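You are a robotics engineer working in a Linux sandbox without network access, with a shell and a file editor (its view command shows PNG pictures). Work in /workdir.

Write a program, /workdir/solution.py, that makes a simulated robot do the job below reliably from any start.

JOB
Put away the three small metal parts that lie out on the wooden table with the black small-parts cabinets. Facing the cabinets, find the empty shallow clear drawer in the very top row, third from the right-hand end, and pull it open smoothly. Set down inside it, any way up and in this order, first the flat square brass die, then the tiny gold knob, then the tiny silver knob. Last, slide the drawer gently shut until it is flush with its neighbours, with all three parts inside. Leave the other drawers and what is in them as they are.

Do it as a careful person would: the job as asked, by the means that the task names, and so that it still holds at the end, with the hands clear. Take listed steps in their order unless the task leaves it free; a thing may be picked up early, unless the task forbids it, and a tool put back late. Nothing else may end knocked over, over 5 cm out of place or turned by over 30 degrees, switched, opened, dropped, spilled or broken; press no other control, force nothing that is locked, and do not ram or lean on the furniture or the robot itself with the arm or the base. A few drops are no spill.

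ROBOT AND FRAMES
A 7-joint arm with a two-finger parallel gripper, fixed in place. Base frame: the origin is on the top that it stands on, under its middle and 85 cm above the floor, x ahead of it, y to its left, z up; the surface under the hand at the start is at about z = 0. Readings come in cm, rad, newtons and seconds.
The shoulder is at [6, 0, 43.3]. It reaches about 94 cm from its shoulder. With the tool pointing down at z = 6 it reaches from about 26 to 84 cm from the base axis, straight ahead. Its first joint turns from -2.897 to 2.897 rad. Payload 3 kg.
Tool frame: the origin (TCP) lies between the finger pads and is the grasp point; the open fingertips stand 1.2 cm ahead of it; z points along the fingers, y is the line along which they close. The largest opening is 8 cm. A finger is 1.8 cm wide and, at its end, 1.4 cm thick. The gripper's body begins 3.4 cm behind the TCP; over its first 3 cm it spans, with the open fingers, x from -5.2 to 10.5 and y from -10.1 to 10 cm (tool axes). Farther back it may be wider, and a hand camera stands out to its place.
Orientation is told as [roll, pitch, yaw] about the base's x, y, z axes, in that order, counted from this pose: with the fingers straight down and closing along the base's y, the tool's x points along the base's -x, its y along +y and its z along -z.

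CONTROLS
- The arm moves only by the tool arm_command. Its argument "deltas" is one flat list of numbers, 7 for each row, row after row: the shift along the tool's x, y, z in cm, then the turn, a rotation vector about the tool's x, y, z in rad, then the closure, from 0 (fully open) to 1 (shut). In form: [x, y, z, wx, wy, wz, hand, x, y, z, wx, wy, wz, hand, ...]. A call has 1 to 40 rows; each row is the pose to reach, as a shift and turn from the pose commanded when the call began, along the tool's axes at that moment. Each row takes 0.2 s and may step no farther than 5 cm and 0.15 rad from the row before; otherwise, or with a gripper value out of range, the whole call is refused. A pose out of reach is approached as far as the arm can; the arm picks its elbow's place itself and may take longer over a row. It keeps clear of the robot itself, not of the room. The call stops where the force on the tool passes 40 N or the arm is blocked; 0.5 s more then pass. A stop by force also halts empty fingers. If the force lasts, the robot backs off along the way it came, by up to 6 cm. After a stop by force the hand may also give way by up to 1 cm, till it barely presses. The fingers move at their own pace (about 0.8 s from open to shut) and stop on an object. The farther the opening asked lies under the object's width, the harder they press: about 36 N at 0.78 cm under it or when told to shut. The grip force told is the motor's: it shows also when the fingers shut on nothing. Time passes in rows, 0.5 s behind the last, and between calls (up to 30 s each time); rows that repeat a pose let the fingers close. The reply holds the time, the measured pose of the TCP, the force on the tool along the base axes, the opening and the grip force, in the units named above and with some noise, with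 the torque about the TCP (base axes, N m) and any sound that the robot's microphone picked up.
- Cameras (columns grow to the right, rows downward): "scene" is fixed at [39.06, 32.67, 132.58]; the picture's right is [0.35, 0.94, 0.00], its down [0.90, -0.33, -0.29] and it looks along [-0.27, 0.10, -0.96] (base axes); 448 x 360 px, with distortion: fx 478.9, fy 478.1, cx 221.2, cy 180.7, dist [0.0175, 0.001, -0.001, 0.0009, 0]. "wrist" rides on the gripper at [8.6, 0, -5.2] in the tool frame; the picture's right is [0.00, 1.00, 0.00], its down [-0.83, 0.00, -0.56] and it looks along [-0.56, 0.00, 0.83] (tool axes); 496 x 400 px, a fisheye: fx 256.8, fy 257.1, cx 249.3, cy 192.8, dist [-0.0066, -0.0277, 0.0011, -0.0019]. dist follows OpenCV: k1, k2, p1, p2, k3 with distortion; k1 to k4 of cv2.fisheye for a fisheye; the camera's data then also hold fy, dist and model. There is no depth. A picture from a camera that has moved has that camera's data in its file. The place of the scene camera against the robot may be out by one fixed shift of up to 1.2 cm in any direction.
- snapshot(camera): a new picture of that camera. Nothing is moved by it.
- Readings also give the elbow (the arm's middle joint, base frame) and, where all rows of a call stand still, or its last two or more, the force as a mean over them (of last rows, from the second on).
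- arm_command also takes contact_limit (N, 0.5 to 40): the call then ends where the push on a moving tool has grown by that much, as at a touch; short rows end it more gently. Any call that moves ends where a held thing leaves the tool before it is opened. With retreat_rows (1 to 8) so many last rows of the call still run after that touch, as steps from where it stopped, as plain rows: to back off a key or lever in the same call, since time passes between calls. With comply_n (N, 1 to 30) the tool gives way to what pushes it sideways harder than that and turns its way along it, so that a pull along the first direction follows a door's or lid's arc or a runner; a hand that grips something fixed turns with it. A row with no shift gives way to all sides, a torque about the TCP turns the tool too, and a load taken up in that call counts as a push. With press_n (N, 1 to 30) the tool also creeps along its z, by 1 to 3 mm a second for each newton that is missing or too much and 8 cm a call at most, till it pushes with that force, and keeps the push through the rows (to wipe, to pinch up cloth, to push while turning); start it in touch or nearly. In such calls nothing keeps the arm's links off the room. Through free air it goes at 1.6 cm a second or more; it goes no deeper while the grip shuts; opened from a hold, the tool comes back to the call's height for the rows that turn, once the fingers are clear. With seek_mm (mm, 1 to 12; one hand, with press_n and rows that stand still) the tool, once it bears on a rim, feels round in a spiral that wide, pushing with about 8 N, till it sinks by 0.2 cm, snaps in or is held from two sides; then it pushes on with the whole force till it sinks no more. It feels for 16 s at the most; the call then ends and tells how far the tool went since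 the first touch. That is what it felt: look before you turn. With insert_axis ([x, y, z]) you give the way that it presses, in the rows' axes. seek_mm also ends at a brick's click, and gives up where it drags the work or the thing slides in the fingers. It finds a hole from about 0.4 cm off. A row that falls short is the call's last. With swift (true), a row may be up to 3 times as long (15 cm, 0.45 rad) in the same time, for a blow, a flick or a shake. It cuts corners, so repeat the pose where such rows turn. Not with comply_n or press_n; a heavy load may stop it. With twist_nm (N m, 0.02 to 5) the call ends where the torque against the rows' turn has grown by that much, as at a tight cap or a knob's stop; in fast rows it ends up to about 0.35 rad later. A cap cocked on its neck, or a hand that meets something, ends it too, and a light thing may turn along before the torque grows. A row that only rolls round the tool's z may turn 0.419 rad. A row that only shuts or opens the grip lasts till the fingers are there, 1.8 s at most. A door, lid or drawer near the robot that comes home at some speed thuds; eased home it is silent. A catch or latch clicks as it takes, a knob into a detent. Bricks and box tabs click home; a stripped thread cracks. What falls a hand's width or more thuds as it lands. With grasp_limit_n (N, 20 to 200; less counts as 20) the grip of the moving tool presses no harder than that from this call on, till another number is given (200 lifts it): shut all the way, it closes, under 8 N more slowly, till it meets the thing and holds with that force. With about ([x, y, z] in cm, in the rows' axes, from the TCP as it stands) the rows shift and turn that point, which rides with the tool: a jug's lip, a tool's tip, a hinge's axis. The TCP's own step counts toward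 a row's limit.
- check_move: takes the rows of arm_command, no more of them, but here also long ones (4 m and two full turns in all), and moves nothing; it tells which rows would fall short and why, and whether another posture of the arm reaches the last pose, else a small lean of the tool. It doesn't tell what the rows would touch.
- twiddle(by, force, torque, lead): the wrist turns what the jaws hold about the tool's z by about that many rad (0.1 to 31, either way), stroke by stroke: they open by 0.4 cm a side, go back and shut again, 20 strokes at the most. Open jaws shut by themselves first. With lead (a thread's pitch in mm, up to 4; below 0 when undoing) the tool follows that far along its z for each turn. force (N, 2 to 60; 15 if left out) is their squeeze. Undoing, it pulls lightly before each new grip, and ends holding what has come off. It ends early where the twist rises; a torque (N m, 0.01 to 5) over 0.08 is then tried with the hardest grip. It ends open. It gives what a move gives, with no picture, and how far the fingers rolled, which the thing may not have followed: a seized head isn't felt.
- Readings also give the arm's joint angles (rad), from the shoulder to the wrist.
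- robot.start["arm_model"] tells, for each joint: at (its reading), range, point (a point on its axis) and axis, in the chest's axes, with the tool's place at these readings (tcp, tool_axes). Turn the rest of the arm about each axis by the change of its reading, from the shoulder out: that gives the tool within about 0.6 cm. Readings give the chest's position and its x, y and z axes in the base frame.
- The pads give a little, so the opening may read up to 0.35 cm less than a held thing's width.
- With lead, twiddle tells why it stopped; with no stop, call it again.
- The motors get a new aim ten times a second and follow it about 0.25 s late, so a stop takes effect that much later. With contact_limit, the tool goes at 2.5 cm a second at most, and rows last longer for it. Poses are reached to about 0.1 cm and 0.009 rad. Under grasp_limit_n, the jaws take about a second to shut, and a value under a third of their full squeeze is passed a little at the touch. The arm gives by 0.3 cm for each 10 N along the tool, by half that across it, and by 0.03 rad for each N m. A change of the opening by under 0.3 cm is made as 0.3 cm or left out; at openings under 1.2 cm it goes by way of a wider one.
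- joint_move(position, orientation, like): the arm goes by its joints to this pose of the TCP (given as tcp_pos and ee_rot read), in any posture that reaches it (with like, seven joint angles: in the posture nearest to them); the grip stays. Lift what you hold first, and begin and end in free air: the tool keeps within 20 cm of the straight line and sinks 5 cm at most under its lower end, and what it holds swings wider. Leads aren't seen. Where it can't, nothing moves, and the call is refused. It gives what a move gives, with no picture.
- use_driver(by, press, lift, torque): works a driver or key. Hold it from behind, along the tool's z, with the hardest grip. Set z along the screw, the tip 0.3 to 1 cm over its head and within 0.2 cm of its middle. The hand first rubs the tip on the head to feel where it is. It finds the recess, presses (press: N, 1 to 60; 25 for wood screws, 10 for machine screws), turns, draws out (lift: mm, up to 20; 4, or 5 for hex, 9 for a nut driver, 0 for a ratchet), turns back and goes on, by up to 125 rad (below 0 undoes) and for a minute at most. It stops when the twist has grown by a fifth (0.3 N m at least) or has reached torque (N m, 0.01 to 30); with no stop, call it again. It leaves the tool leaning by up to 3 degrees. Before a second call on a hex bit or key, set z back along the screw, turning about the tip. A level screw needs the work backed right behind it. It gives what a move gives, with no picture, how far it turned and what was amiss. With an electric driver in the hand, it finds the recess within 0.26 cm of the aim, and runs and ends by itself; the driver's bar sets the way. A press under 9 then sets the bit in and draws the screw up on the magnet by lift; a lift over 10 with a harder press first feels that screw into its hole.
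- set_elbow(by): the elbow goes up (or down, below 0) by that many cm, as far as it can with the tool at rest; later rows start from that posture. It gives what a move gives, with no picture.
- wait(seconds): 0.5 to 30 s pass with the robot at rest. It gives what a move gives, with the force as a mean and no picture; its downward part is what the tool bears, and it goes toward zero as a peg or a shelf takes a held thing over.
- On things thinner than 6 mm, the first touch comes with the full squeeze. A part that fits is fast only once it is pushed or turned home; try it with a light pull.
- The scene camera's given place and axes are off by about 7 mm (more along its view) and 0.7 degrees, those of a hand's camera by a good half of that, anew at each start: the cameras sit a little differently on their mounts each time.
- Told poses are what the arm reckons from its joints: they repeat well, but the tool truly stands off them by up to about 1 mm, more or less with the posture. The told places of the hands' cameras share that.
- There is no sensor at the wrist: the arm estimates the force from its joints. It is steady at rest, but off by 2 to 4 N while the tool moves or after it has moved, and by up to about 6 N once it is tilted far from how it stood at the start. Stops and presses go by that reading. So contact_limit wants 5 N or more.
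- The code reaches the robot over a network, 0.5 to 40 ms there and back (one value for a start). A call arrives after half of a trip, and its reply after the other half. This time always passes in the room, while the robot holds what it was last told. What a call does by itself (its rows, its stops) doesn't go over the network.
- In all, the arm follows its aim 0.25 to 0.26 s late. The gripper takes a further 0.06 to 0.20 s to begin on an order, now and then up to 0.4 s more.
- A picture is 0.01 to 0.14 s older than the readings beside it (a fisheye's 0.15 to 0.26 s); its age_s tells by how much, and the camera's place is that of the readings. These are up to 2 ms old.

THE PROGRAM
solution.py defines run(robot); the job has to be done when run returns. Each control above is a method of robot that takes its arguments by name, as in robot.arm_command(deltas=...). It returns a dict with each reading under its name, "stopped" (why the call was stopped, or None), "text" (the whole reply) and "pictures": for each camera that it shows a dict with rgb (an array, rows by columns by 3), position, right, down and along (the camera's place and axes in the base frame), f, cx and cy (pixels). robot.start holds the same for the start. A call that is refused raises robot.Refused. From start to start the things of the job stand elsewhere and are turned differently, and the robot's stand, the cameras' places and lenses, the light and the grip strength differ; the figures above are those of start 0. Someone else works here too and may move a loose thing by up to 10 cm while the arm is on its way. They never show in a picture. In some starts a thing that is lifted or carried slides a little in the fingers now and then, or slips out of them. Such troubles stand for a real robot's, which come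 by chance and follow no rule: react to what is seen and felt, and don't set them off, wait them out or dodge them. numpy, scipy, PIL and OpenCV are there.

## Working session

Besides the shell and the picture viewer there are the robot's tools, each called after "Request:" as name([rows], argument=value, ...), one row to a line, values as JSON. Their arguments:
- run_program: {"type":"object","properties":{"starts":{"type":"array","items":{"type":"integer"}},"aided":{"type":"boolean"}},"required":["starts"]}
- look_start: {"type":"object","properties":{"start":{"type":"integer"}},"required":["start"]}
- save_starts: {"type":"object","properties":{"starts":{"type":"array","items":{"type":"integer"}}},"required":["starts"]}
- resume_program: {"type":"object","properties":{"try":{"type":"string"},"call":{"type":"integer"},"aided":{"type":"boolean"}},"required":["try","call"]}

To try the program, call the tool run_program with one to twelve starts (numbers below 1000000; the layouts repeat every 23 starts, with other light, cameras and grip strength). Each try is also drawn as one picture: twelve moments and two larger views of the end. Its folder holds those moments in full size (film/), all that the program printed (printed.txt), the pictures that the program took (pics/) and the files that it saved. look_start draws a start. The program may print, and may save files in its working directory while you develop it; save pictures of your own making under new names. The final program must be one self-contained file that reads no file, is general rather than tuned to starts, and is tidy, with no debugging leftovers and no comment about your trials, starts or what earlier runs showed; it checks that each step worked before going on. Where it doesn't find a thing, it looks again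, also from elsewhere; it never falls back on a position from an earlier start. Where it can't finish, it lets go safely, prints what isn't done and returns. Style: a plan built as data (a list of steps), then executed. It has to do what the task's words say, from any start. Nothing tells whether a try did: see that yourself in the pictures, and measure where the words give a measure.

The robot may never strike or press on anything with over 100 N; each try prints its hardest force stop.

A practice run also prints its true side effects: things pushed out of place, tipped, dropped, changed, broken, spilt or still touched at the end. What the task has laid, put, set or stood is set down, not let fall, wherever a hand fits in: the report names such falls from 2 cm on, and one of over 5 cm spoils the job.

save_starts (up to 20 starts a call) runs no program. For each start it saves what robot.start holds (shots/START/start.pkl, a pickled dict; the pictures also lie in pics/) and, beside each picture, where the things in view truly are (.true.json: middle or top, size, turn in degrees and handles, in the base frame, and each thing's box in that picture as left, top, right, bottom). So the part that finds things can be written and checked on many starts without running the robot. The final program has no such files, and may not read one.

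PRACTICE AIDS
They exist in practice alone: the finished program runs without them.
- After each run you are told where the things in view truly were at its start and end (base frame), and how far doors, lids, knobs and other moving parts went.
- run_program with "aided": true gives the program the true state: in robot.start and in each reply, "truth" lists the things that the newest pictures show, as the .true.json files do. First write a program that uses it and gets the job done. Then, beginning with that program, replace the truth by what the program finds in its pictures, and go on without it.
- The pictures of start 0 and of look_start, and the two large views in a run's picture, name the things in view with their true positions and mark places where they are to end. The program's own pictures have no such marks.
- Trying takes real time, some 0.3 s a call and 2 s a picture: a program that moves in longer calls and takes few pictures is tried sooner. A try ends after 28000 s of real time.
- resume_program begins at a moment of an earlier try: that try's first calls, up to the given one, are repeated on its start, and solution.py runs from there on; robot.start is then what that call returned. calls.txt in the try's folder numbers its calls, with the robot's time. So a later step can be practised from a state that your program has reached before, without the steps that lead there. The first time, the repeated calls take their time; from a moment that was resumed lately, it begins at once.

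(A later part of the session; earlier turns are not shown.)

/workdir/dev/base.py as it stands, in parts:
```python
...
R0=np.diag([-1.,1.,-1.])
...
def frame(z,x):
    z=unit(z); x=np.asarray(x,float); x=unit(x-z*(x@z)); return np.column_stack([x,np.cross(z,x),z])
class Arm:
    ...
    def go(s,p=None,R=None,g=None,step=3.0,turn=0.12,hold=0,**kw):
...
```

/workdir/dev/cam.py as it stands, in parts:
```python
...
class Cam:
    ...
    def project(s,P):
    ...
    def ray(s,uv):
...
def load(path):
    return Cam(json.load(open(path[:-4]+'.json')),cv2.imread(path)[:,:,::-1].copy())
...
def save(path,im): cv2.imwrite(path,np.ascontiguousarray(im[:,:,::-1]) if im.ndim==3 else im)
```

```bash
cd /workdir; python3 - <<'E'
import json,pickle
for s in [2,25, 48, 71,10, 33, 56, 79,20, 43, 66, 89, 6,29,7, 30,19, 42,0, 23,1, 24,3, 26,4, 27]:
    d=pickle.load(open(f'shots/{s}/start.pkl','rb'))
    seen=set()
    for c in ('scene','wrist'):
        for x in json.load(open(f'/workdir/shots/{s}/pics/000_{c}.true.json'))['things']:
            if 'drawer' not in x['name'] and 'centre' in x and x['centre'][2]<5 or x['name'].startswith('third top second') and 'centre' in x: seen.add((x['name'][:5],*x['centre'][:2]))
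    print(s,s%23,d['tcp_pos'],d['pictures']['scene']['position'],sorted(seen))
E
```

```text
2 2 [18.85, 36.49, 75.59] [ 27.16  15.32 131.38] [('brass', 26.0, -0.2), ('lid k', 30.9, -1.8), ('third', 30.2, 39.5)]
25 2 [37.44, 16.74, 80.25] [93.83  5.12 94.19] [('brass', 26.0, -0.2), ('lid k', 30.9, -1.8), ('third', 30.2, 39.5)]
48 2 [37.63, 16.31, 77.62] [ 91.06 -55.21 112.55] [('brass', 26.0, -0.2), ('lid k', 30.9, -1.8), ('third', 30.2, 39.5)]
71 2 [29.16, 33.78, 76.07] [ 43.86  13.55 128.49] [('brass', 26.0, -0.2), ('lid k', 30.9, -1.8), ('third', 30.2, 39.5)]
10 10 [29.7, 28.47, 77.84] [ 79.99  59.18 111.19] [('brass', 52.3, 39.3), ('lid k', 31.7, 42.4), ('third', 7.5, 63.4)]
33 10 [34.5, 22.18, 79.12] [ 82.57  48.62 110.99] [('brass', 52.3, 39.3), ('third', 7.5, 63.4)]
56 10 [32.35, 36.19, 75.38] [87.88 81.66 90.74] [('brass', 52.3, 39.3), ('lid k', 31.6, 20.3), ('lid k', 31.7, 42.4), ('third', 7.5, 63.4)]
79 10 [27.92, 29.95, 75.91] [ 75.09   1.94 108.11] [('brass', 52.3, 39.3), ('third', 7.5, 63.4)]
20 20 [8.69, 32.43, 72.76] [ 46.17 -32.7  113.34] [('brass', 29.4, -2.2), ('lid k', 54.1, 11.9), ('third', 30.2, 39.5)]
43 20 [30.22, 27.72, 77.74] [ 20.86 -13.53 124.93] [('brass', 29.4, -2.2), ('lid k', 54.1, 11.9), ('third', 30.2, 39.5)]
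66 20 [31.17, 36.42, 74.63] [ 46.53   6.86 129.88] [('brass', 29.4, -2.2), ('lid k', 54.1, 11.9), ('third', 30.2, 39.5)]
89 20 [23.07, 34.0, 76.08] [ 26.28 -48.44 100.15] [('brass', 29.4, -2.2), ('lid k', 54.1, 11.9), ('third', 30.2, 39.5)]
6 6 [39.24, 25.88, 69.73] [ 92.42 -25.5   85.87] [('brass', 20.9, -5.5), ('lid k', 11.1, 10.7), ('lid k', 39.7, 11.7), ('third', 30.2, 39.5)]
29 6 [40.35, 15.78, 73.84] [ 22.41 -12.56 127.73] [('brass', 20.9, -5.5), ('lid k', 39.7, 11.7), ('third', 30.2, 39.5)]
7 7 [17.47, 37.18, 76.56] [108.82 -32.5  124.36] [('brass', 37.0, 8.9), ('lid k', 11.1, -8.1), ('lid k', 16.1, 4.2), ('third', 30.2, 39.5)]
30 7 [20.74, 35.45, 70.55] [ 56.02 -87.59 107.1 ] [('brass', 37.0, 8.9), ('lid k', 16.1, 4.2), ('third', 30.2, 39.5)]
19 19 [24.21, 33.15, 79.96] [119.55 -20.06 114.36] [('brass', 29.0, -1.2), ('lid k', 11.2, -7.9), ('lid k', 31.0, -8.3), ('third', 30.2, 39.5)]
42 19 [27.93, 33.54, 71.94] [ 3.2290e+01 -7.0000e-02  1.3169e+02] [('brass', 29.0, -1.2), ('lid k', 31.0, -8.3), ('third', 30.2, 39.5)]
0 0 [1.76, 40.99, 70.55] [ 39.06  32.67 132.58] [('brass', 31.6, 20.6), ('lid k', 25.6, 12.2), ('lid k', 40.9, 41.1), ('third', 7.5, 63.4)]
23 0 [28.81, 29.24, 80.05] [86.12 74.29 97.12] [('brass', 31.6, 20.6), ('lid k', 25.6, 12.2), ('lid k', 40.9, 41.1), ('third', 7.5, 63.4)]
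1 1 [51.28, -8.61, 69.77] [ 27.34 -10.53 130.18] [('brass', 19.1, -24.3), ('lid k', 7.8, -20.0), ('lid k', 31.6, -27.8), ('third', 49.2, 6.6)]
24 1 [39.06, -12.47, 79.03] [  9.32 -71.58  98.06] [('brass', 19.1, -24.3), ('lid k', 7.8, -20.0), ('lid k', 31.6, -27.8), ('third', 49.2, 6.6)]
3 3 [47.8, 0.17, 71.76] [  7.29  22.25 128.78] [('brass', 38.2, -3.5), ('lid k', 25.9, 8.9), ('lid k', 29.4, -6.2), ('third', 40.2, 39.5)]
26 3 [52.07, 19.38, 69.74] [ 28.67  -8.16 128.01] [('brass', 38.2, -3.5), ('lid k', 25.9, 8.9), ('lid k', 29.4, -6.2), ('third', 40.2, 39.5)]
4 4 [32.6, 24.92, 78.53] [ 75.31 -47.19 111.51] [('brass', 25.9, 25.3), ('lid k', 26.3, 41.4), ('lid k', 29.7, 20.9), ('third', -6.6, 49.2)]
27 4 [1.85, 48.5, 73.05] [ -0.44  18.73 128.75] [('brass', 25.9, 25.3), ('lid k', 26.3, 41.4), ('lid k', 29.7, 20.9), ('third', -6.6, 49.2)]
```

```bash
cd /workdir; cat > dev/e3.py <<'E'
def run(robot):
    a=Arm(robot)
    up=np.array([0,0,1.])
    def pose(az,t):
        az,t=np.radians([az,t]); o=np.array([np.cos(az),np.sin(az),0])
        return frame(-o*np.sin(t)-up*np.cos(t),o*np.cos(t)-up*np.sin(t))
    def snap(c='wrist'):
        robot.wait(seconds=0.5); r=robot.snapshot(camera=c)
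        T=r['truth']; T=T['things'] if isinstance(T,dict) else T
        print([t['centre'] for t in T if 'knob' in t['name']])
    a.go([40,5,72]); a.go([42,0,40],frame(-up,[0,-1,0])); a.go([40,0,16],pose(0,0)); snap()
    a.go([32,0,8],pose(0,15)); snap()
    a.go([28,12,8],pose(15,15)); snap()
    a.go([28,-14,8],pose(-30,15)); snap()
    a.go([22,-28,8],pose(-50,15)); snap()
    a.go([12,-32,2],pose(-80,15)); snap(); snap('scene')
E
cat dev/base.py dev/e3.py > solution.py
```

```text
(no output)
```

Request:
run_program(starts=[2,20], aided=true)

```text
start 2: the program ran to its end; ended at 25 s after 22 calls; force stops 0; side effects: none; picture: runs/007_start2/film.png
truly, at the start (base frame, cm): third top second small parts cabinet drawer middle [30.2, 39.5, 54.9], slid to 0.0 (shut 0.0, open 12.5); brass die middle [26.0, -0.2, 0.6], turned -30.0 degrees; lid knob middle [30.9, -1.8, 1.1], turned -2.0 degrees; third top left small parts cabinet drawer middle [20.5, 39.5, 54.9], slid to 0.0 (shut 0.0, open 12.5); fourth top right small parts cabinet drawer middle [4.6, 39.5, 54.9], slid to 0.0 (shut 0.0, open 12.5); third second left small parts cabinet drawer middle [20.5, 39.5, 47.6], slid to 0.0 (shut 0.0, open 12.5); third top third small parts cabinet drawer middle [39.9, 39.5, 54.9], slid to 0.0 (shut 0.0, open 12.5); third second second small parts cabinet drawer middle [30.2, 39.5, 47.6], slid to 0.0 (shut 0.0, open 12.5); fourth second right small parts cabinet drawer middle [4.6, 39.5, 47.6], slid to 0.0 (shut 0.0, open 12.5); fourth top third small parts cabinet drawer middle [-5.1, 39.5, 54.9], slid to 0.0 (shut 0.0, open 12.5); third second third small parts cabinet drawer middle [39.9, 39.5, 47.6], slid to 0.0 (shut 0.0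, open 12.5); third third left small parts cabinet drawer middle [20.5, 39.5, 40.3], slid to 0.0 (shut 0.0, open 12.5); fourth second third small parts cabinet drawer middle [-5.1, 39.5, 47.6], slid to 0.0 (shut 0.0, open 12.5); third top right small parts cabinet drawer middle [49.6, 39.5, 54.9], slid to 0.0 (shut 0.0, open 12.5); third third second small parts cabinet drawer middle [30.2, 39.5, 40.3], slid to 0.0 (shut 0.0, open 12.5); fourth third right small parts cabinet drawer middle [4.6, 39.5, 40.3], slid to 0.0 (shut 0.0, open 12.5)
truly, at the end (base frame, cm): third top second small parts cabinet drawer middle [30.2, 39.5, 54.9], slid to 0.0 (shut 0.0, open 12.5); brass die middle [26.0, -0.2, 0.6], turned -30.0 degrees; lid knob middle [30.9, -1.8, 1.1], turned -2.0 degrees; store table spares drawer middle [12.0, 3.8, -12.7], slid to 0.0 (shut 0.0, open 32.0)
truly, parts that move: third top second small parts cabinet drawer slides from 0 (shut) to 125 (open) mm: 0 at the start, 0 to 0 on the way, 0 at the end; third top left small parts cabinet drawer slides from 0 (shut) to 125 (open) mm: 0 at the start, 0 to 0 on the way, 0 at the end; fourth top right small parts cabinet drawer slides from 0 (shut) to 125 (open) mm: 0 at the start, 0 to 0 on the way, 0 at the end; third second left small parts cabinet drawer slides from 0 (shut) to 125 (open) mm: 0 at the start, 0 to 0 on the way, 0 at the end; third top third small parts cabinet drawer slides from 0 (shut) to 125 (open) mm: 0 at the start, 0 to 0 on the way, 0 at the end; third second second small parts cabinet drawer slides from 0 (shut) to 125 (open) mm: 0 at the start, 0 to 0 on the way, 0 at the end; fourth second right small parts cabinet drawer slides from 0 (shut) to 125 (open) mm: 0 at the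 start, 0 to 0 on the way, 0 at the end; fourth top third small parts cabinet drawer slides from 0 (shut) to 125 (open) mm: 0 at the start, 0 to 0 on the way, 0 at the end
go [40.  5. 72.] [39.96, 5.02, 72.0] [0.002, 0.002, 0.0] F [-0.4, -0.3, 2.0] w 7.99 0.1 [0.93, -0.646, -0.445, 1.834, -0.274, 1.894, 0.478] 3.1 []
go [42.  0. 40.] [41.96, 0.08, 39.94] [0.003, 0.002, 1.571] F [0.2, 0.0, 2.0] w 7.99 0.2 [1.178, -1.105, -1.018, 2.616, -0.876, 1.421, -0.838] 6.4 []
go [40.  0. 16.] [39.96, 0.05, 15.97] [0.002, -0.005, -3.135] F [-0.7, -1.3, -0.5] w 7.99 0.1 [1.391, -1.204, -1.794, 2.747, -1.625, 1.154, -2.183] 9.7 []
[[30.9, -1.8, 1.1], [9.1, 11.6, 1.1]]
go [32.  0.  8.] [31.94, 0.04, 7.98] [0.0, -0.256, -3.14] F [-1.1, -0.4, 0.6] w 7.99 0.1 [1.47, -1.218, -2.07, 2.745, -1.658, 1.192, -2.18] 12.0 []
[[30.9, -1.8, 1.1], [9.1, 11.6, 1.1]]
go [28. 12.  8.] [28.0, 11.98, 7.96] [0.005, -0.26, -2.883] F [-1.0, -2.0, 1.3] w 7.99 0.0 [1.836, -1.342, -2.077, 2.77, -1.714, 1.283, -2.0] 14.5 []
[[30.9, -1.8, 1.1], [9.1, 11.6, 1.1]]
go [ 28. -14.   8.] [27.92, -14.01, 7.98] [-0.002, -0.262, 2.615] F [-0.4, -0.3, 0.7] w 7.99 0.0 [1.108, -0.927, -2.159, 2.738, -1.517, 0.89, -2.211] 18.2 []
[[30.9, -1.8, 1.1], [9.1, 11.6, 1.1]]
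go [ 22. -28.   8.] [21.93, -28.08, 8.0] [0.0, -0.26, 2.271] F [-1.6, -1.0, 0.4] w 7.99 0.1 [0.829, -0.876, -2.187, 2.585, -1.351, 0.853, -2.402] 20.9 []
[[30.9, -1.8, 1.1], [9.1, 11.6, 1.1]]
go [ 12. -32.   2.] [11.97, -32.0, 2.03] [0.003, -0.262, 1.742] F [-0.5, -0.3, 1.1] w 7.99 0.0 [0.674, -0.967, -2.414, 2.473, -1.424, 0.721, -2.192] 23.4 []
[[30.9, -1.8, 1.1]]
[[30.9, -1.8, 1.1]]

start 20: the program ran to its end; ended at 26 s after 22 calls; force stops 0; side effects: none; picture: runs/007_start20/film.png
truly, at the start (base frame, cm): third top second small parts cabinet drawer middle [30.2, 39.5, 54.9], slid to 0.0 (shut 0.0, open 12.5); brass die middle [29.4, -2.2, 0.6], turned 44.0 degrees; lid knob middle [54.1, 11.9, 1.1], turned 64.0 degrees; fourth top right small parts cabinet drawer middle [4.6, 39.5, 54.9], slid to 0.0 (shut 0.0, open 12.5); third top left small parts cabinet drawer middle [20.5, 39.5, 54.9], slid to 0.0 (shut 0.0, open 12.5); fourth top third small parts cabinet drawer middle [-5.1, 39.5, 54.9], slid to 0.0 (shut 0.0, open 12.5); fourth second right small parts cabinet drawer middle [4.6, 39.5, 47.6], slid to 0.0 (shut 0.0, open 12.5); third second left small parts cabinet drawer middle [20.5, 39.5, 47.6], slid to 0.0 (shut 0.0, open 12.5); fourth second third small parts cabinet drawer middle [-5.1, 39.5, 47.6], slid to 0.0 (shut 0.0, open 12.5); fourth top second small parts cabinet drawer middle [-14.8, 39.5, 54.9], slid to 0.0 (shut 0.0, open 12.5); fourth third right small parts cabinet drawer middle [4.6, 39.5, 40.3], slid to 0.0 (shut 0.0, open 12.5); third second second small parts cabinet drawer middle [30.2, 39.5, 47.6], slid to 0.0 (shut 0.0, open 12.5); fourth second second small parts cabinet drawer middle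 [-14.8, 39.5, 47.6], slid to 0.0 (shut 0.0, open 12.5); third third left small parts cabinet drawer middle [20.5, 39.5, 40.3], slid to 0.0 (shut 0.0, open 12.5); fourth third third small parts cabinet drawer middle [-5.1, 39.5, 40.3], slid to 0.0 (shut 0.0, open 12.5); third top third small parts cabinet drawer middle [39.9, 39.5, 54.9], slid to 0.0 (shut 0.0, open 12.5)
truly, at the end (base frame, cm): third top second small parts cabinet drawer middle [30.2, 39.5, 54.9], slid to 0.0 (shut 0.0, open 12.5); brass die middle [29.4, -2.2, 0.6], turned 44.0 degrees; lid knob middle [54.1, 11.9, 1.1], turned 64.0 degrees; store table spares drawer middle [12.0, 3.8, -12.7], slid to 0.0 (shut 0.0, open 32.0)
truly, parts that move: third top second small parts cabinet drawer slides from 0 (shut) to 125 (open) mm: 0 at the start, 0 to 0 on the way, 0 at the end; fourth top right small parts cabinet drawer slides from 0 (shut) to 125 (open) mm: 0 at the start, 0 to 0 on the way, 0 at the end; third top left small parts cabinet drawer slides from 0 (shut) to 125 (open) mm: 0 at the start, 0 to 0 on the way, 0 at the end; fourth top third small parts cabinet drawer slides from 0 (shut) to 125 (open) mm: 0 at the start, 0 to 0 on the way, 0 at the end; fourth second right small parts cabinet drawer slides from 0 (shut) to 125 (open) mm: 0 at the start, 0 to 0 on the way, 0 at the end; third second left small parts cabinet drawer slides from 0 (shut) to 125 (open) mm: 0 at the start, 0 to 0 on the way, 0 at the end; fourth second third small parts cabinet drawer slides from 0 (shut) to 125 (open) mm: 0 at the start, 0 to 0 on the way, 0 at the end; fourth top second small parts cabinet drawer slides from 0 (shut) to 125 (open) mm: 0 at the start, 0 to 0 on the way, 0 at the end
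go [40.  5. 72.] [40.04, 4.97, 71.99] [0.002, 0.003, 0.0] F [0.6, 0.5, -1.1] w 8.0 0.0 [1.138, -0.712, -0.536, 1.824, -0.361, 1.936, 0.581] 3.3 []
go [42.  0. 40.] [42.0, 0.02, 39.97] [0.002, 0.0, 1.576] F [0.6, 1.1, 1.9] w 8.0 0.1 [1.311, -1.309, -1.063, 2.594, -1.004, 1.595, -0.737] 6.7 []
go [40.  0. 16.] [40.01, 0.04, 15.95] [0.0, -0.002, -3.14] F [0.7, 1.2, 1.8] w 8.0 0.0 [1.335, -1.435, -1.789, 2.751, -1.719, 1.363, -2.199] 10.0 []
[[8.4, 10.0, 1.1], [54.1, 11.9, 1.1]]
go [32.  0.  8.] [31.98, -0.0, 8.02] [-0.002, -0.262, 3.14] F [1.3, 0.6, 0.4] w 8.0 0.0 [1.361, -1.417, -2.047, 2.747, -1.737, 1.398, -2.203] 12.3 []
[[8.4, 10.0, 1.1], [54.1, 11.9, 1.1]]
go [28. 12.  8.] [27.99, 12.12, 7.94] [0.0, -0.265, -2.882] F [2.2, -1.5, 2.6] w 8.0 0.0 [1.798, -1.414, -2.073, 2.77, -1.738, 1.353, -2.014] 14.9 []
[[8.4, 10.0, 1.1], [54.1, 11.9, 1.1]]
go [ 28. -14.   8.] [28.0, -14.01, 7.99] [-0.005, -0.265, 2.616] F [0.8, -0.1, 1.8] w 8.0 0.0 [1.117, -0.92, -2.162, 2.737, -1.504, 0.883, -2.217] 18.7 []
[[8.4, 10.0, 1.1], [54.1, 11.9, 1.1]]
go [ 22. -28.   8.] [21.94, -27.98, 7.99] [-0.004, -0.263, 2.267] F [0.7, 1.2, 0.9] w 8.0 0.0 [0.834, -0.871, -2.192, 2.585, -1.342, 0.846, -2.403] 21.5 []
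[[8.4, 10.0, 1.1], [54.1, 11.9, 1.1]]
go [ 12. -32.   2.] [11.96, -31.96, 1.99] [0.002, -0.263, 1.74] F [0.9, -1.2, 0.9] w 8.0 0.0 [0.695, -0.953, -2.429, 2.473, -1.408, 0.702, -2.196] 24.0 []
[[54.1, 11.9, 1.1]]
[[54.1, 11.9, 1.1]]
```

```bash
cd /workdir; python3 - <<'E'
import cv2,numpy as np,glob
f=sorted(glob.glob('runs/007_start20/pics/*wrist.png'))
L=[cv2.resize(cv2.imread(x)[130:400],None,fx=2,fy=2,interpolation=cv2.INTER_CUBIC) for x in f[1:5]]
L=[(255*(l/255.)**0.6).astype(np.uint8) for l in L]
cv2.imwrite('/tmp/a.png',np.vstack([np.hstack(L[:2]),np.hstack(L[2:4])]));print(f)
E
```

```text
['runs/007_start20/pics/000_wrist.png', 'runs/007_start20/pics/006_wrist.png', 'runs/007_start20/pics/010_wrist.png', 'runs/007_start20/pics/013_wrist.png', 'runs/007_start20/pics/017_wrist.png', 'runs/007_start20/pics/020_wrist.png', 'runs/007_start20/pics/024_wrist.png']
```

View /tmp/a.png

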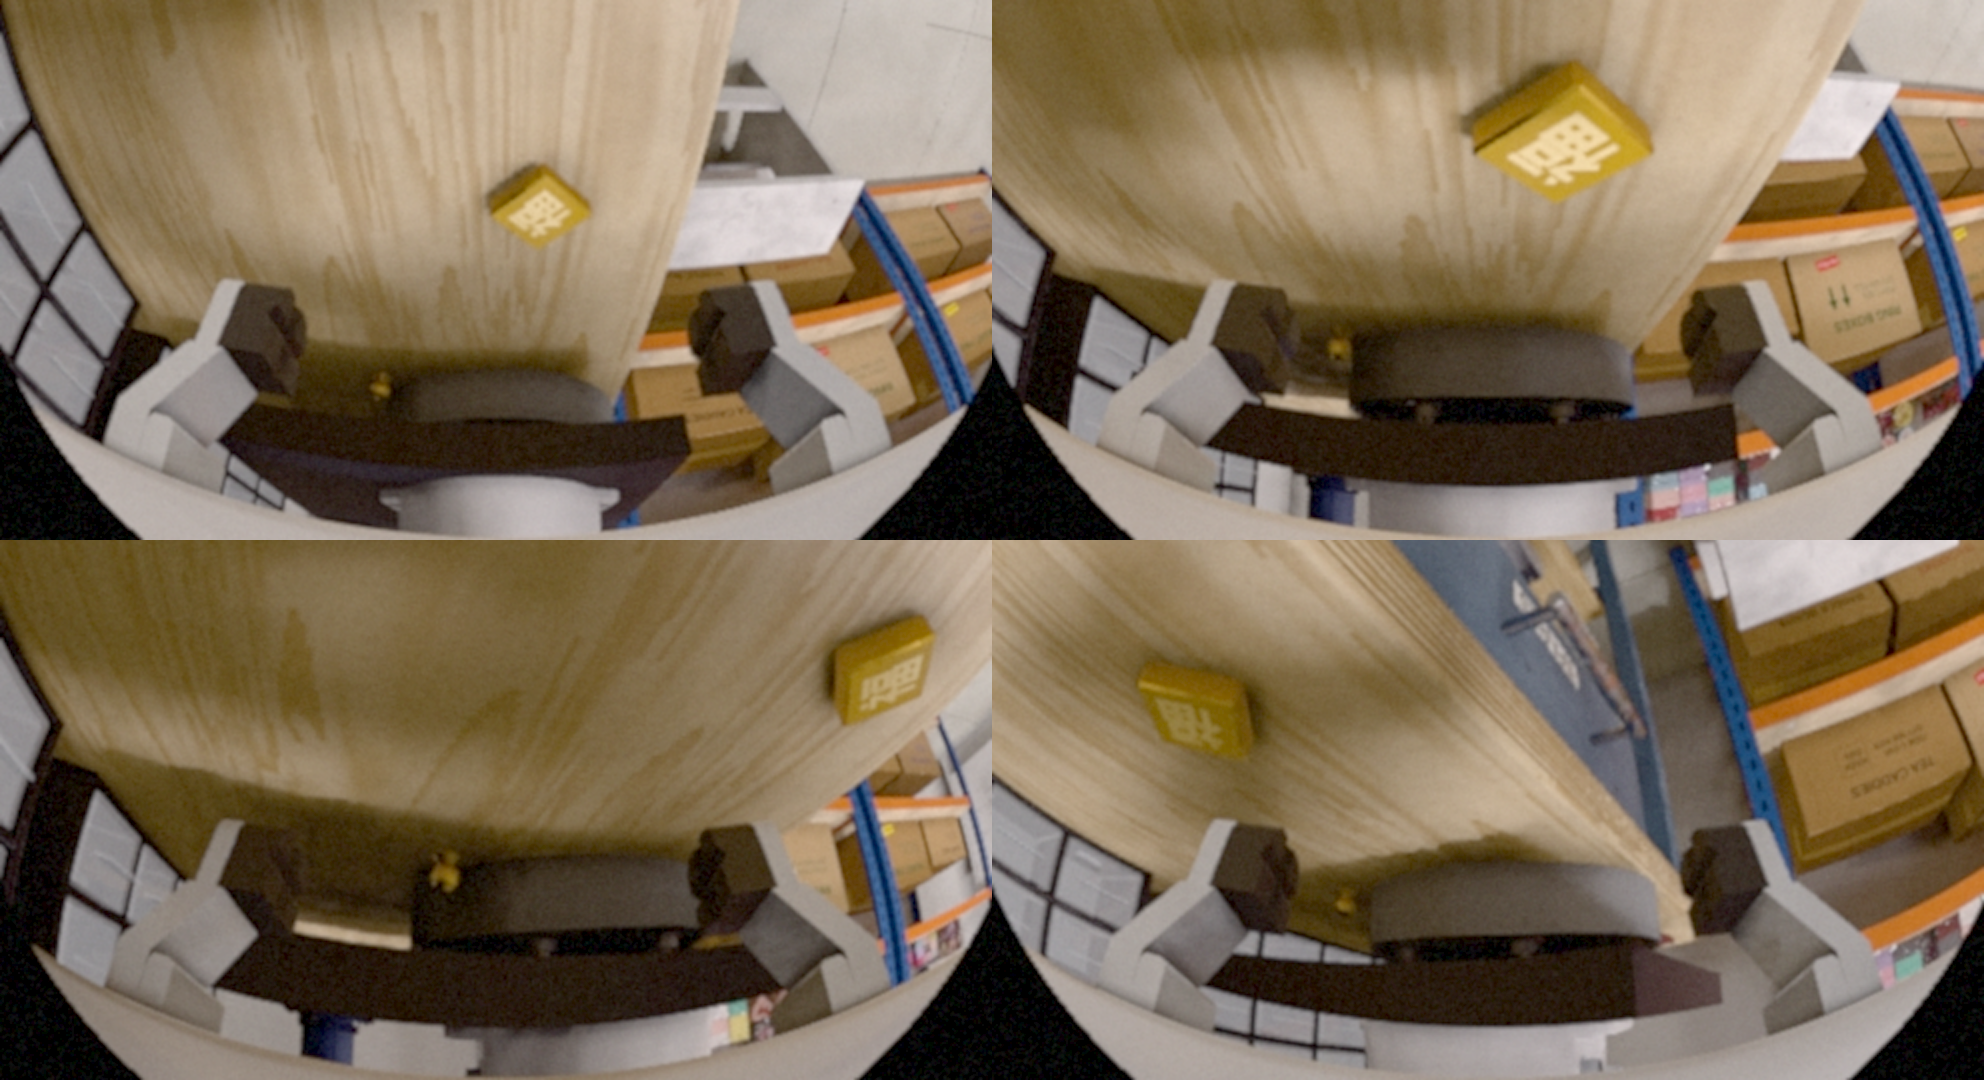

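```bash
cd /workdir; cat > dev/fit1.py <<'E'
import sys,glob; sys.path.insert(0,'dev')
from cam import *
from scipy.spatial.transform import Rotation as Rot
from scipy.optimize import least_squares
from scipy.ndimage import map_coordinates
import copy
VU=[-4.85,4.85,14.55]; HZ=[52.5,45.2,37.9,30.0,22.5,15.2,7.9]; CU=[-9.7,0,9.7,19.4]; RZ=[56.2,48.9,41.6,34.3,26.2,18.9,11.6,4.3]
def adj(c,m):
    c=copy.copy(c); c.p=c.p+m[:3]@c.R; c.R=Rot.from_rotvec(m[3:6]).as_matrix()@c.R; return c
def cab(b):
    n=np.array([np.cos(b[2]),np.sin(b[2]),0]); r=np.array([-n[1],n[0],0]); return np.array([b[0],b[1],0]),r,n
def freemask(uv):
    x,y=uv[...,0],uv[...,1]
    ok=(np.hypot(x-248,y-195)<245)&(y>3)&(x>3)&(x<492)&(y<355-(x-248)**2/1100)
    return ok&~((y>250)&(abs(x-245)>70))
def measure(c,b):
    O,r,n=cab(b); up=np.array([0,0,1.]); g=c.rgb.astype(float).mean(2); out=[]
    segs=[(0,i,O+r*u+up*z,r,up,1.6) for i,u in enumerate(VU) for z in RZ]+[(1,i,O+r*u+up*z,up,r,2.8) for i,z in enumerate(HZ) for u in CU]
    t=np.arange(-2,2.01,0.05)
    for kind,i,P,a,l,h in segs:
        uv=c.project(P+t[None,:,None]*a+np.linspace(-h,h,13)[:,None,None]*l)
        if not freemask(uv).all(): continue
        sc=np.linalg.norm(uv[6,-1]-uv[6,0])/4
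        if sc<3: continue
        p=map_coordinates(g,[uv[...,1],uv[...,0]],order=1).mean(0)
        k=np.argmin(p[16:-16])+16
        lo=p[k]; L=np.percentile(p[:k],80);R=np.percentile(p[k:],80)
        if lo>0.7*min(L,R): continue
        dl=np.nonzero(p[:k+1]<lo+0.55*(L-lo))[0][0]; dr=k+np.nonzero(p[k:]<lo+0.55*(R-lo))[0][-1]
        if dl==0 or dr==len(t)-1: continue
        e0=np.interp(lo+0.55*(L-lo),[p[dl],p[dl-1]],[t[dl],t[dl-1]]); e1=np.interp(lo+0.55*(R-lo),[p[dr],p[dr+1]],[t[dr],t[dr+1]])
        out.append((kind,i,c.project(P+a*(e0+e1)/2),e1-e0,P))
    return out
if __name__=='__main__':
    cams=[load(f) for f in sorted(glob.glob('runs/005_start3/pics/*wrist.png'))[1:10]]+[load(f'runs/004_start3/pics/{i:03d}_wrist.png') for i in (0,2,5,7,9)]
    x=np.r_[np.zeros(6),40.2,32.3,-np.pi/2,VU,HZ,0,0,0]
    x0=x.copy()
    def cc(c,x):
        c=adj(c,x[:6]); c.f=c.f*(1+x[19]); c.c=c.c+x[20:22]; return c
    for free_intr in (0,0,0,1,1):
        obs=[measure(cc(c,x),x[6:9]) for c in cams]
        def res(x,split=False):
            O,r,n=cab(x[6:9]); up=np.array([0,0,1.]); R=[]
            for c,ob in zip(cams,obs):
                c=cc(c,x); rays=c.ray(np.array([o[2] for o in ob]))
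                P=np.array([O+r*x[9+o[1]] if o[0]==0 else O+up*x[12+o[1]] for o in ob]); D=np.array([up if o[0]==0 else r for o in ob])
                N=np.cross(P-c.p,D); N/=np.linalg.norm(N,axis=1)[:,None]
                R.append((N*rays).sum(1)*257)
            if split: return R
            return np.r_[np.concatenate(R),(x[9]+x[10])*100,x[19:]*np.array([10,.01,.01])*(1 if free_intr else 1e5)]
        s=least_squares(res,x,loss='soft_l1',f_scale=0.5); x=s.x
        print(np.round(x,3),'rms',np.round([np.std(r) for r in res(x,True)],2),[len(o) for o in obs])
        VU[:]=x[9:12];HZ[:]=x[12:19]
        if not free_intr: np.save('/tmp/mount3.npy',x[:6])
    print(np.median([o[3] for ob in obs for o in ob if o[0]==0]),np.median([o[3] for ob in obs for o in ob if o[0]==1]))
E
python3 dev/fit1.py
```

```text
[-9.9000e-02 -2.8500e-01 -6.2600e-01  1.2000e-02 -1.0000e-02 -3.0000e-03
  4.0058e+01  3.2171e+01 -1.5710e+00 -4.7340e+00  4.7340e+00  1.4423e+01
  5.2397e+01  4.5078e+01  3.7811e+01  3.0028e+01  2.2219e+01  1.4895e+01
  7.4720e+00  0.0000e+00 -0.0000e+00 -0.0000e+00] rms [0.19 0.25 0.79 0.86 0.86 0.35 0.56 0.75 1.11 0.12 0.22 0.85 0.88 1.27] [36, 44, 34, 28, 30, 10, 14, 18, 9, 22, 34, 26, 8, 9]
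[-1.1200e-01 -2.7000e-01 -6.5300e-01  1.3000e-02 -1.1000e-02 -3.0000e-03
  4.0059e+01  3.2140e+01 -1.5710e+00 -4.7280e+00  4.7280e+00  1.4424e+01
  5.2377e+01  4.5044e+01  3.7768e+01  2.9992e+01  2.2162e+01  1.4829e+01
  7.4600e+00  0.0000e+00 -0.0000e+00  0.0000e+00] rms [0.15 0.23 0.8  0.87 0.9  0.39 0.56 0.64 0.6  0.07 0.23 0.86 0.82 1.27] [36, 44, 34, 30, 30, 13, 15, 20, 10, 27, 35, 26, 9, 9]
[-1.1100e-01 -2.7000e-01 -6.5400e-01  1.4000e-02 -1.1000e-02 -3.0000e-03
  4.0060e+01  3.2139e+01 -1.5710e+00 -4.7270e+00  4.7270e+00  1.4423e+01
  5.2377e+01  4.5044e+01  3.7768e+01  2.9993e+01  2.2161e+01  1.4828e+01
  7.4630e+00  0.0000e+00 -0.0000e+00  0.0000e+00] rms [0.15 0.23 0.8  0.87 0.9  0.39 0.56 0.64 0.75 0.08 0.23 0.86 0.82 1.27] [36, 44, 34, 30, 30, 13, 15, 20, 10, 27, 35, 26, 9, 9]
[-7.3000e-02 -2.5900e-01 -7.7200e-01  1.6000e-02 -9.0000e-03 -3.0000e-03
  4.0102e+01  3.2119e+01 -1.5710e+00 -4.7250e+00  4.7250e+00  1.4417e+01
  5.2379e+01  4.5043e+01  3.7770e+01  2.9995e+01  2.2178e+01  1.4859e+01
  7.5310e+00  3.0000e-03 -5.4200e-01  5.8800e-01] rms [0.17 0.21 0.83 0.85 0.89 0.4  0.52 0.6  0.58 0.16 0.25 0.87 0.69 1.24] [36, 44, 34, 30, 30, 13, 15, 20, 10, 27, 35, 26, 9, 10]
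[-8.2000e-02 -2.6500e-01 -7.6400e-01  1.6000e-02 -8.0000e-03 -3.0000e-03
  4.0095e+01  3.2121e+01 -1.5710e+00 -4.7260e+00  4.7260e+00  1.4420e+01
  5.2382e+01  4.5045e+01  3.7771e+01  2.9995e+01  2.2172e+01  1.4851e+01
  7.5140e+00  3.0000e-03 -7.2100e-01  5.2500e-01] rms [0.17 0.22 0.82 0.85 0.89 0.4  0.54 0.61 0.37 0.15 0.25 0.86 0.7  1.22] [36, 44, 34, 30, 30, 13, 15, 20, 10, 27, 35, 26, 9, 10]
0.9801632922608747 1.0832440982294367
```

```bash
cd /workdir; cat > dev/fit2.py <<'E'
import sys,glob; sys.path.insert(0,'dev')
from fit1 import *
VU=[-4.85,4.85,14.55]; HZ=[52.4,45.1,37.8,30.0,22.3,15.0,7.7]
def measure(c,b):
    O,r,n=cab(b); up=np.array([0,0,1.]); g=c.rgb.astype(float).mean(2); out=[]
    segs=[(0,i,O+r*u+up*(z+0.3),r,up,1.6) for i,u in enumerate(VU) for z in RZ]+[(1,i,O+r*u+up*z,up,r,2.8) for i,z in enumerate(HZ) for u in CU]
    t=np.arange(-2,2.01,0.05)
    for kind,i,P,a,l,h in segs:
        uv=c.project(P+t[None,:,None]*a+np.linspace(-h,h,13)[:,None,None]*l)
        if not freemask(uv).all(): continue
        sc=np.linalg.norm(uv[6,-1]-uv[6,0])/4
        if sc<3: continue
        p=map_coordinates(g,[uv[...,1],uv[...,0]],order=1).mean(0)
        k=np.argmin(p[16:-16])+16
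        lo=p[k]; L=np.percentile(p[:k],80);R=np.percentile(p[k:],80)
        if lo>0.7*min(L,R): continue
        dl=np.nonzero(p[:k+1]<lo+0.55*(L-lo))[0][0]; dr=k+np.nonzero(p[k:]<lo+0.55*(R-lo))[0][-1]
        if dl==0 or dr==len(t)-1: continue
        e0=np.interp(lo+0.55*(L-lo),[p[dl],p[dl-1]],[t[dl],t[dl-1]]); e1=np.interp(lo+0.55*(R-lo),[p[dr],p[dr+1]],[t[dr],t[dr+1]])
        out.append((kind,i,e0,e1,((c.p-P)@a)/((c.p-P)@n),sc))
    return out
cams=[load(f) for f in sorted(glob.glob('runs/005_start3/pics/*wrist.png'))[1:10]]+[load(f'runs/004_start3/pics/{i:03d}_wrist.png') for i in (0,2,5,7,9)]
m=np.load('/tmp/mount3.npy')
D=np.array([o for c in cams for o in measure(adj(c,m),[40.06,32.14,-np.pi/2])])
im=np.full((500,1600,3),255,np.uint8)
for k in (0,1):
    for e in np.arange(-1.5,1.6,.5): cv2.line(im,(800*k,int(250-150*e)),(800*k+780,int(250-150*e)),(200,200,200)); cv2.putText(im,f'{e}',(800*k,int(250-150*e)),0,.4,0)
    for e in np.arange(-2,2.1,.5): cv2.putText(im,f'{e}',(int(800*k+400+e*180),490),0,.4,0)
    for d in D[D[:,0]==k]:
        col=[(255,0,0),(0,160,0),(0,0,255),(200,200,200),(0,200,200),(200,0,200),(200,200,0)][int(d[1])]
        for e in d[2:4]: cv2.circle(im,(int(800*k+400+d[4]*180),int(250-150*e)),3 if d[5]>7 else 1,col,-1)
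save('/tmp/a.png',im)
E
python3 dev/fit2.py
```

```text
(no output)
```

View /tmp/a.png

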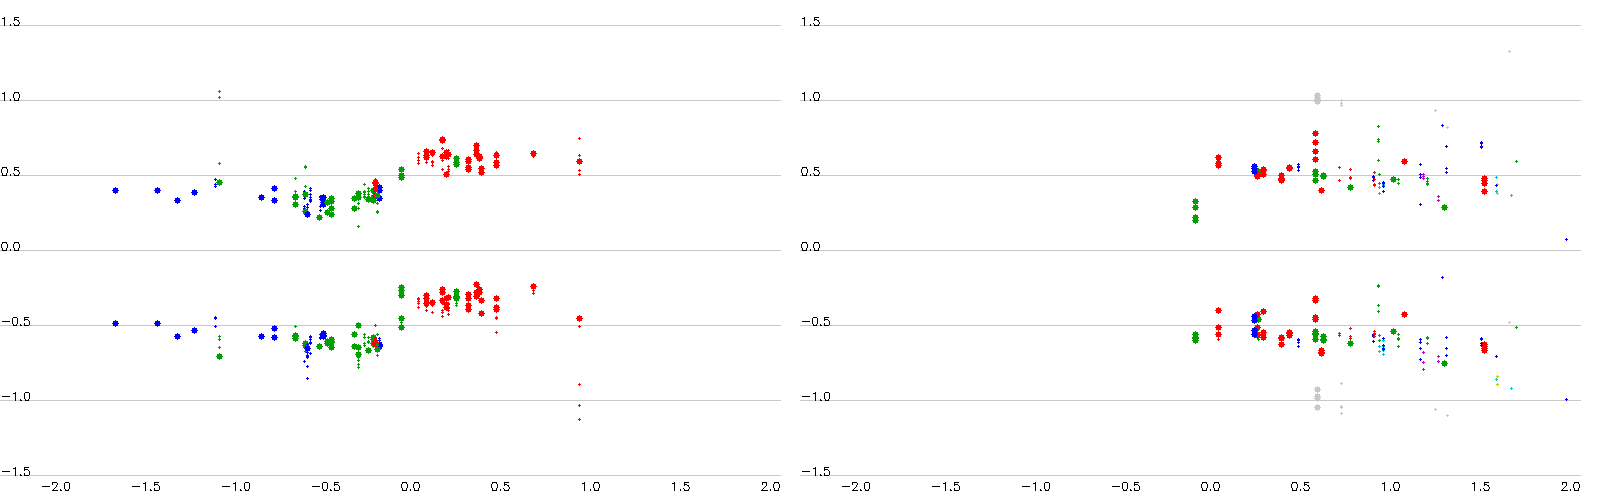

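```bash
cd /workdir; cat > dev/e4.py <<'E'
def run(robot):
    a=Arm(robot)
    up=np.array([0,0,1.])
    def pose(az,t,flip=1):
        az,t=np.radians([az,t]); o=np.array([np.cos(az),np.sin(az),0])
        return frame(-o*np.sin(t)-up*np.cos(t),flip*(o*np.cos(t)-up*np.sin(t)))
    def snap(c='wrist'):
        robot.wait(seconds=0.5); r=robot.snapshot(camera=c)
    a.go([30,20,90],frame([0,1,0],up)); a.go([23,30,92]); snap('scene')
    a.go([23,30,92],frame([0,1,0],[1,0,0])); snap('scene')
    a.go([23,22,100],frame([0,0.3,1],[1,0,0])); snap('scene')
    a.go([30,20,90],frame([0,1,0],up)); a.go([47,0,72],R0)
    a.go([42,0,40],frame(-up,[0,-1,0])); a.go([40,0,16],pose(0,0)); snap()
    a.go([30,0,6],pose(0,15)); snap()
    a.go([24,14,4],pose(15,15)); snap()
    a.go([24,12,8],pose(15,20));
    a.go([26,-16,8],pose(-30,15)); snap()
    a.go([22,-24,0],pose(-45,20)); snap()
    a.go([22,-24,15]); a.go([45,14,18],pose(0,0))
    def probe(name,R):
        a.go([45,14,16],R); a.go([45,14,11])
        r=a.go([45,14,-1],step=0.5,contact_limit=5); print('PROBE',name,r['tcp_pos'][2],r['ft_force'],r['ft_torque'],r['stopped']); a.go([45,14,16])
    for t in (0,20,35,60): probe(('camdown',t),pose(0,t))
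    a.go(R=pose(0,0)); a.go(R=pose(-90,0)); a.go(R=pose(0,0,-1))
    for t in (30,45,60,75,88): probe(('camup',t),pose(0,t,-1))
    a.go(R=pose(0,0,-1))
    for t in (20,35,60): probe(('roll',t),pose(0,0,-1)@Rot.from_rotvec([np.radians(t),0,0]).as_matrix())
E
cat dev/base.py dev/e4.py > solution.py
```

```text
(no output)
```

Request:
run_program(starts=[3])

```text
start 3: the program ran to its end; ended at 149 s after 83 calls; force stops 1, the hardest at 40 N; side effects: findings drawer2 is still touched; picture: runs/008_start3/film.png
truly, at the start (base frame, cm): third top second small parts cabinet drawer middle [40.2, 39.5, 54.9], slid to 0.0 (shut 0.0, open 12.5); brass die middle [38.2, -3.5, 0.6], turned 38.0 degrees; third top second small parts cabinet drawer inside top [40.2, 39.7, 53.2], turned 0.0 degrees; lid knob middle [29.4, -6.2, 1.1], turned 80.0 degrees; lid knob middle [25.9, 8.9, 1.1], turned -74.0 degrees; third top third small parts cabinet drawer middle [49.9, 39.5, 54.9], slid to 0.0 (shut 0.0, open 12.5); lid knob middle [49.9, 39.6, 54.3], turned 180.0 degrees; third top right small parts cabinet drawer middle [59.6, 39.5, 54.9], slid to 0.0 (shut 0.0, open 12.5)
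truly, at the end (base frame, cm): third top second small parts cabinet drawer middle [40.2, 39.5, 54.9], slid to 0.0 (shut 0.0, open 12.5); brass die middle [38.2, -3.5, 0.6], turned 38.0 degrees; lid knob middle [29.4, -6.2, 1.1], turned 80.0 degrees; lid knob middle [25.9, 8.9, 1.1], turned -74.0 degrees; satin lining middle [61.7, 0.7, 0.1], its own corners [[69.1, 7.5, 0.1], [55.3, 7.9, 0.1], [54.5, -5.9, 0.1], [68.3, -6.2, 0.2]], 100% lying open; third second small parts cabinet drawer middle [40.2, 39.5, 10.2], slid to 0.0 (shut 0.0, open 12.5); third third small parts cabinet drawer middle [49.9, 39.5, 10.2], slid to 0.0 (shut 0.0, open 12.5); second second small parts cabinet drawer middle [40.2, 39.5, 17.5], slid to 0.0 (shut 0.0, open 12.5); bottom second small parts cabinet drawer middle [40.2, 39.5, 2.9], slid to 0.0 (shut 0.0, open 12.5); bottom third small parts cabinet drawer middle [49.9, 39.5, 2.9], slid to 0.0 (shut 0.0, open 12.5); top second small parts cabinet drawer middle [40.2, 39.5, 24.8], slid to 0.0 (shut 0.0, open 12.5); top third small parts cabinet drawer middle [49.9, 39.5, 24.8], slid to -0.0 (shut 0.0, open 12.5); third left small parts cabinet drawer middle [30.5, 39.5, 10.2], slid to 0.0 (shut 0.0, open 12.5); third right small parts cabinet drawer middle [59.6, 39.5, 10.2], slid to 0.0 (shut 0.0, open 12.5); second left small parts cabinet drawer middle [30.5, 39.5, 17.5], slid to 0.0 (shut 0.0, open 12.5); second right small parts cabinet drawer middle [59.6, 39.5, 17.5], slid to 0.0 (shut 0.0, open 12.5)
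truly, parts that move: third top second small parts cabinet drawer slides from 0 (shut) to 125 (open) mm: 0 at the start, 0 to 0 on the way, 0 at the end; third top third small parts cabinet drawer slides from 0 (shut) to 125 (open) mm: 0 at the start, 0 to 0 on the way, 0 at the end; third top right small parts cabinet drawer slides from 0 (shut) to 125 (open) mm: 0 at the start, 0 to 0 on the way, 0 at the end; third top left small parts cabinet drawer slides from 0 (shut) to 125 (open) mm: 0 at the start, 0 to 0 on the way, 0 at the end; fourth top right small parts cabinet drawer slides from 0 (shut) to 125 (open) mm: 0 at the start, 0 to 0 on the way, 0 at the end; third third second small parts cabinet drawer slides from 0 (shut) to 125 (open) mm: 0 at the start, 0 to 0 on the way, 0 at the end; third bottom second small parts cabinet drawer slides from 0 (shut) to 125 (open) mm: 0 at the start, 0 to 0 on the way, -0 at the end; third third third small parts cabinet drawer slides from 0 (shut) to 125 (open) mm: 0 at the start, 0 to 0 on the way, 0 at the end
0.009, -0.005] F [0.0, 0.6, -1.6] w 7.99 0.0 [2.485, -0.716, -2.018, 2.403, -1.248, 1.306, 1.415] 137.0 []
STOP stopped in row 2: the arm was blocked; the commanded pose is now the measured one 3.6896341282029574
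go [45. 14. 11.] [44.78, 13.27, 14.61] [-0.586, -0.005, -0.012] F [0.8, -0.2, -1.8] w 7.99 0.0 [2.532, -0.766, -2.072, 2.375, -1.283, 1.302, 1.442] 138.0 []
STOP stopped in row 18: the arm was blocked (hand on something outside); the commanded pose is now the measured one 7.795113854203799
go [45. 14. -1.] [45.11, 13.74, 6.79] [-0.576, -0.012, -0.01] F [-1.5, 0.9, -1.2] w 7.99 0.0 [2.625, -0.995, -2.21, 2.274, -1.478, 1.323, 1.541] 142.0 []
PROBE ('roll', 35) 6.79 [-1.5, 0.9, -1.2] [-0.35, -0.03, 0.08] stopped in row 18: the arm was blocked (hand on something outside); the commanded pose is now the measured one
STOP stopped in row 4: the arm was blocked; the commanded pose is now the measured one 4.108880626155985
go [45. 14. 16.] [45.0, 13.73, 11.9] [-0.578, -0.012, -0.01] F [0.6, 1.5, -1.5] w 7.99 0.1 [2.541, -0.892, -2.091, 2.339, -1.384, 1.347, 1.492] 143.3 []
STOP stopped in row 2: the arm was blocked (hand on something outside); the commanded pose is now the measured one 3.918800836990826
go [45. 14. 16.] [45.04, 13.27, 12.15] [-0.614, -0.007, -0.018] F [0.0, 2.1, -1.7] w 7.99 0.1 [2.559, -0.887, -2.098, 2.328, -1.368, 1.382, 1.492] 144.1 []
STOP stopped in row 1: the arm was blocked (hand on something outside); the commanded pose is now the measured one 1.4493446795017393
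go [45. 14. 11.] [44.99, 12.58, 11.29] [-0.614, -0.007, -0.018] F [-1.6, -0.3, -3.8] w 7.99 0.0 [2.553, -0.897, -2.117, 2.332, -1.391, 1.372, 1.496] 145.9 []
STOP stopped in row 7: the force on the tool changed by as much as was asked; the commanded pose now lies on the row's line, as far along as the tool got 9.822922172144091
go [45. 14. -1.] [45.01, 12.89, 8.76] [-0.614, -0.007, -0.018] F [-0.9, 0.4, -1.9] w 7.99 0.0 [2.601, -0.956, -2.173, 2.297, -1.438, 1.367, 1.525] 147.8 []
PROBE ('roll', 60) 8.76 [-0.9, 0.4, -1.9] [-0.32, 0.05, 0.02] stopped in row 7: the force on the tool changed by as much as was asked; the commanded pose now lies on the row's line, as far along as the tool got
STOP stopped in row 3: the arm was blocked (hand on something outside); the commanded pose is now the measured one 3.8705167613640423
go [45. 14. 16.] [44.94, 13.17, 12.22] [-0.618, -0.009, -0.018] F [0.7, 0.7, -1.3] w 7.99 0.0 [2.552, -0.888, -2.091, 2.332, -1.372, 1.389, 1.494] 148.9 []
```

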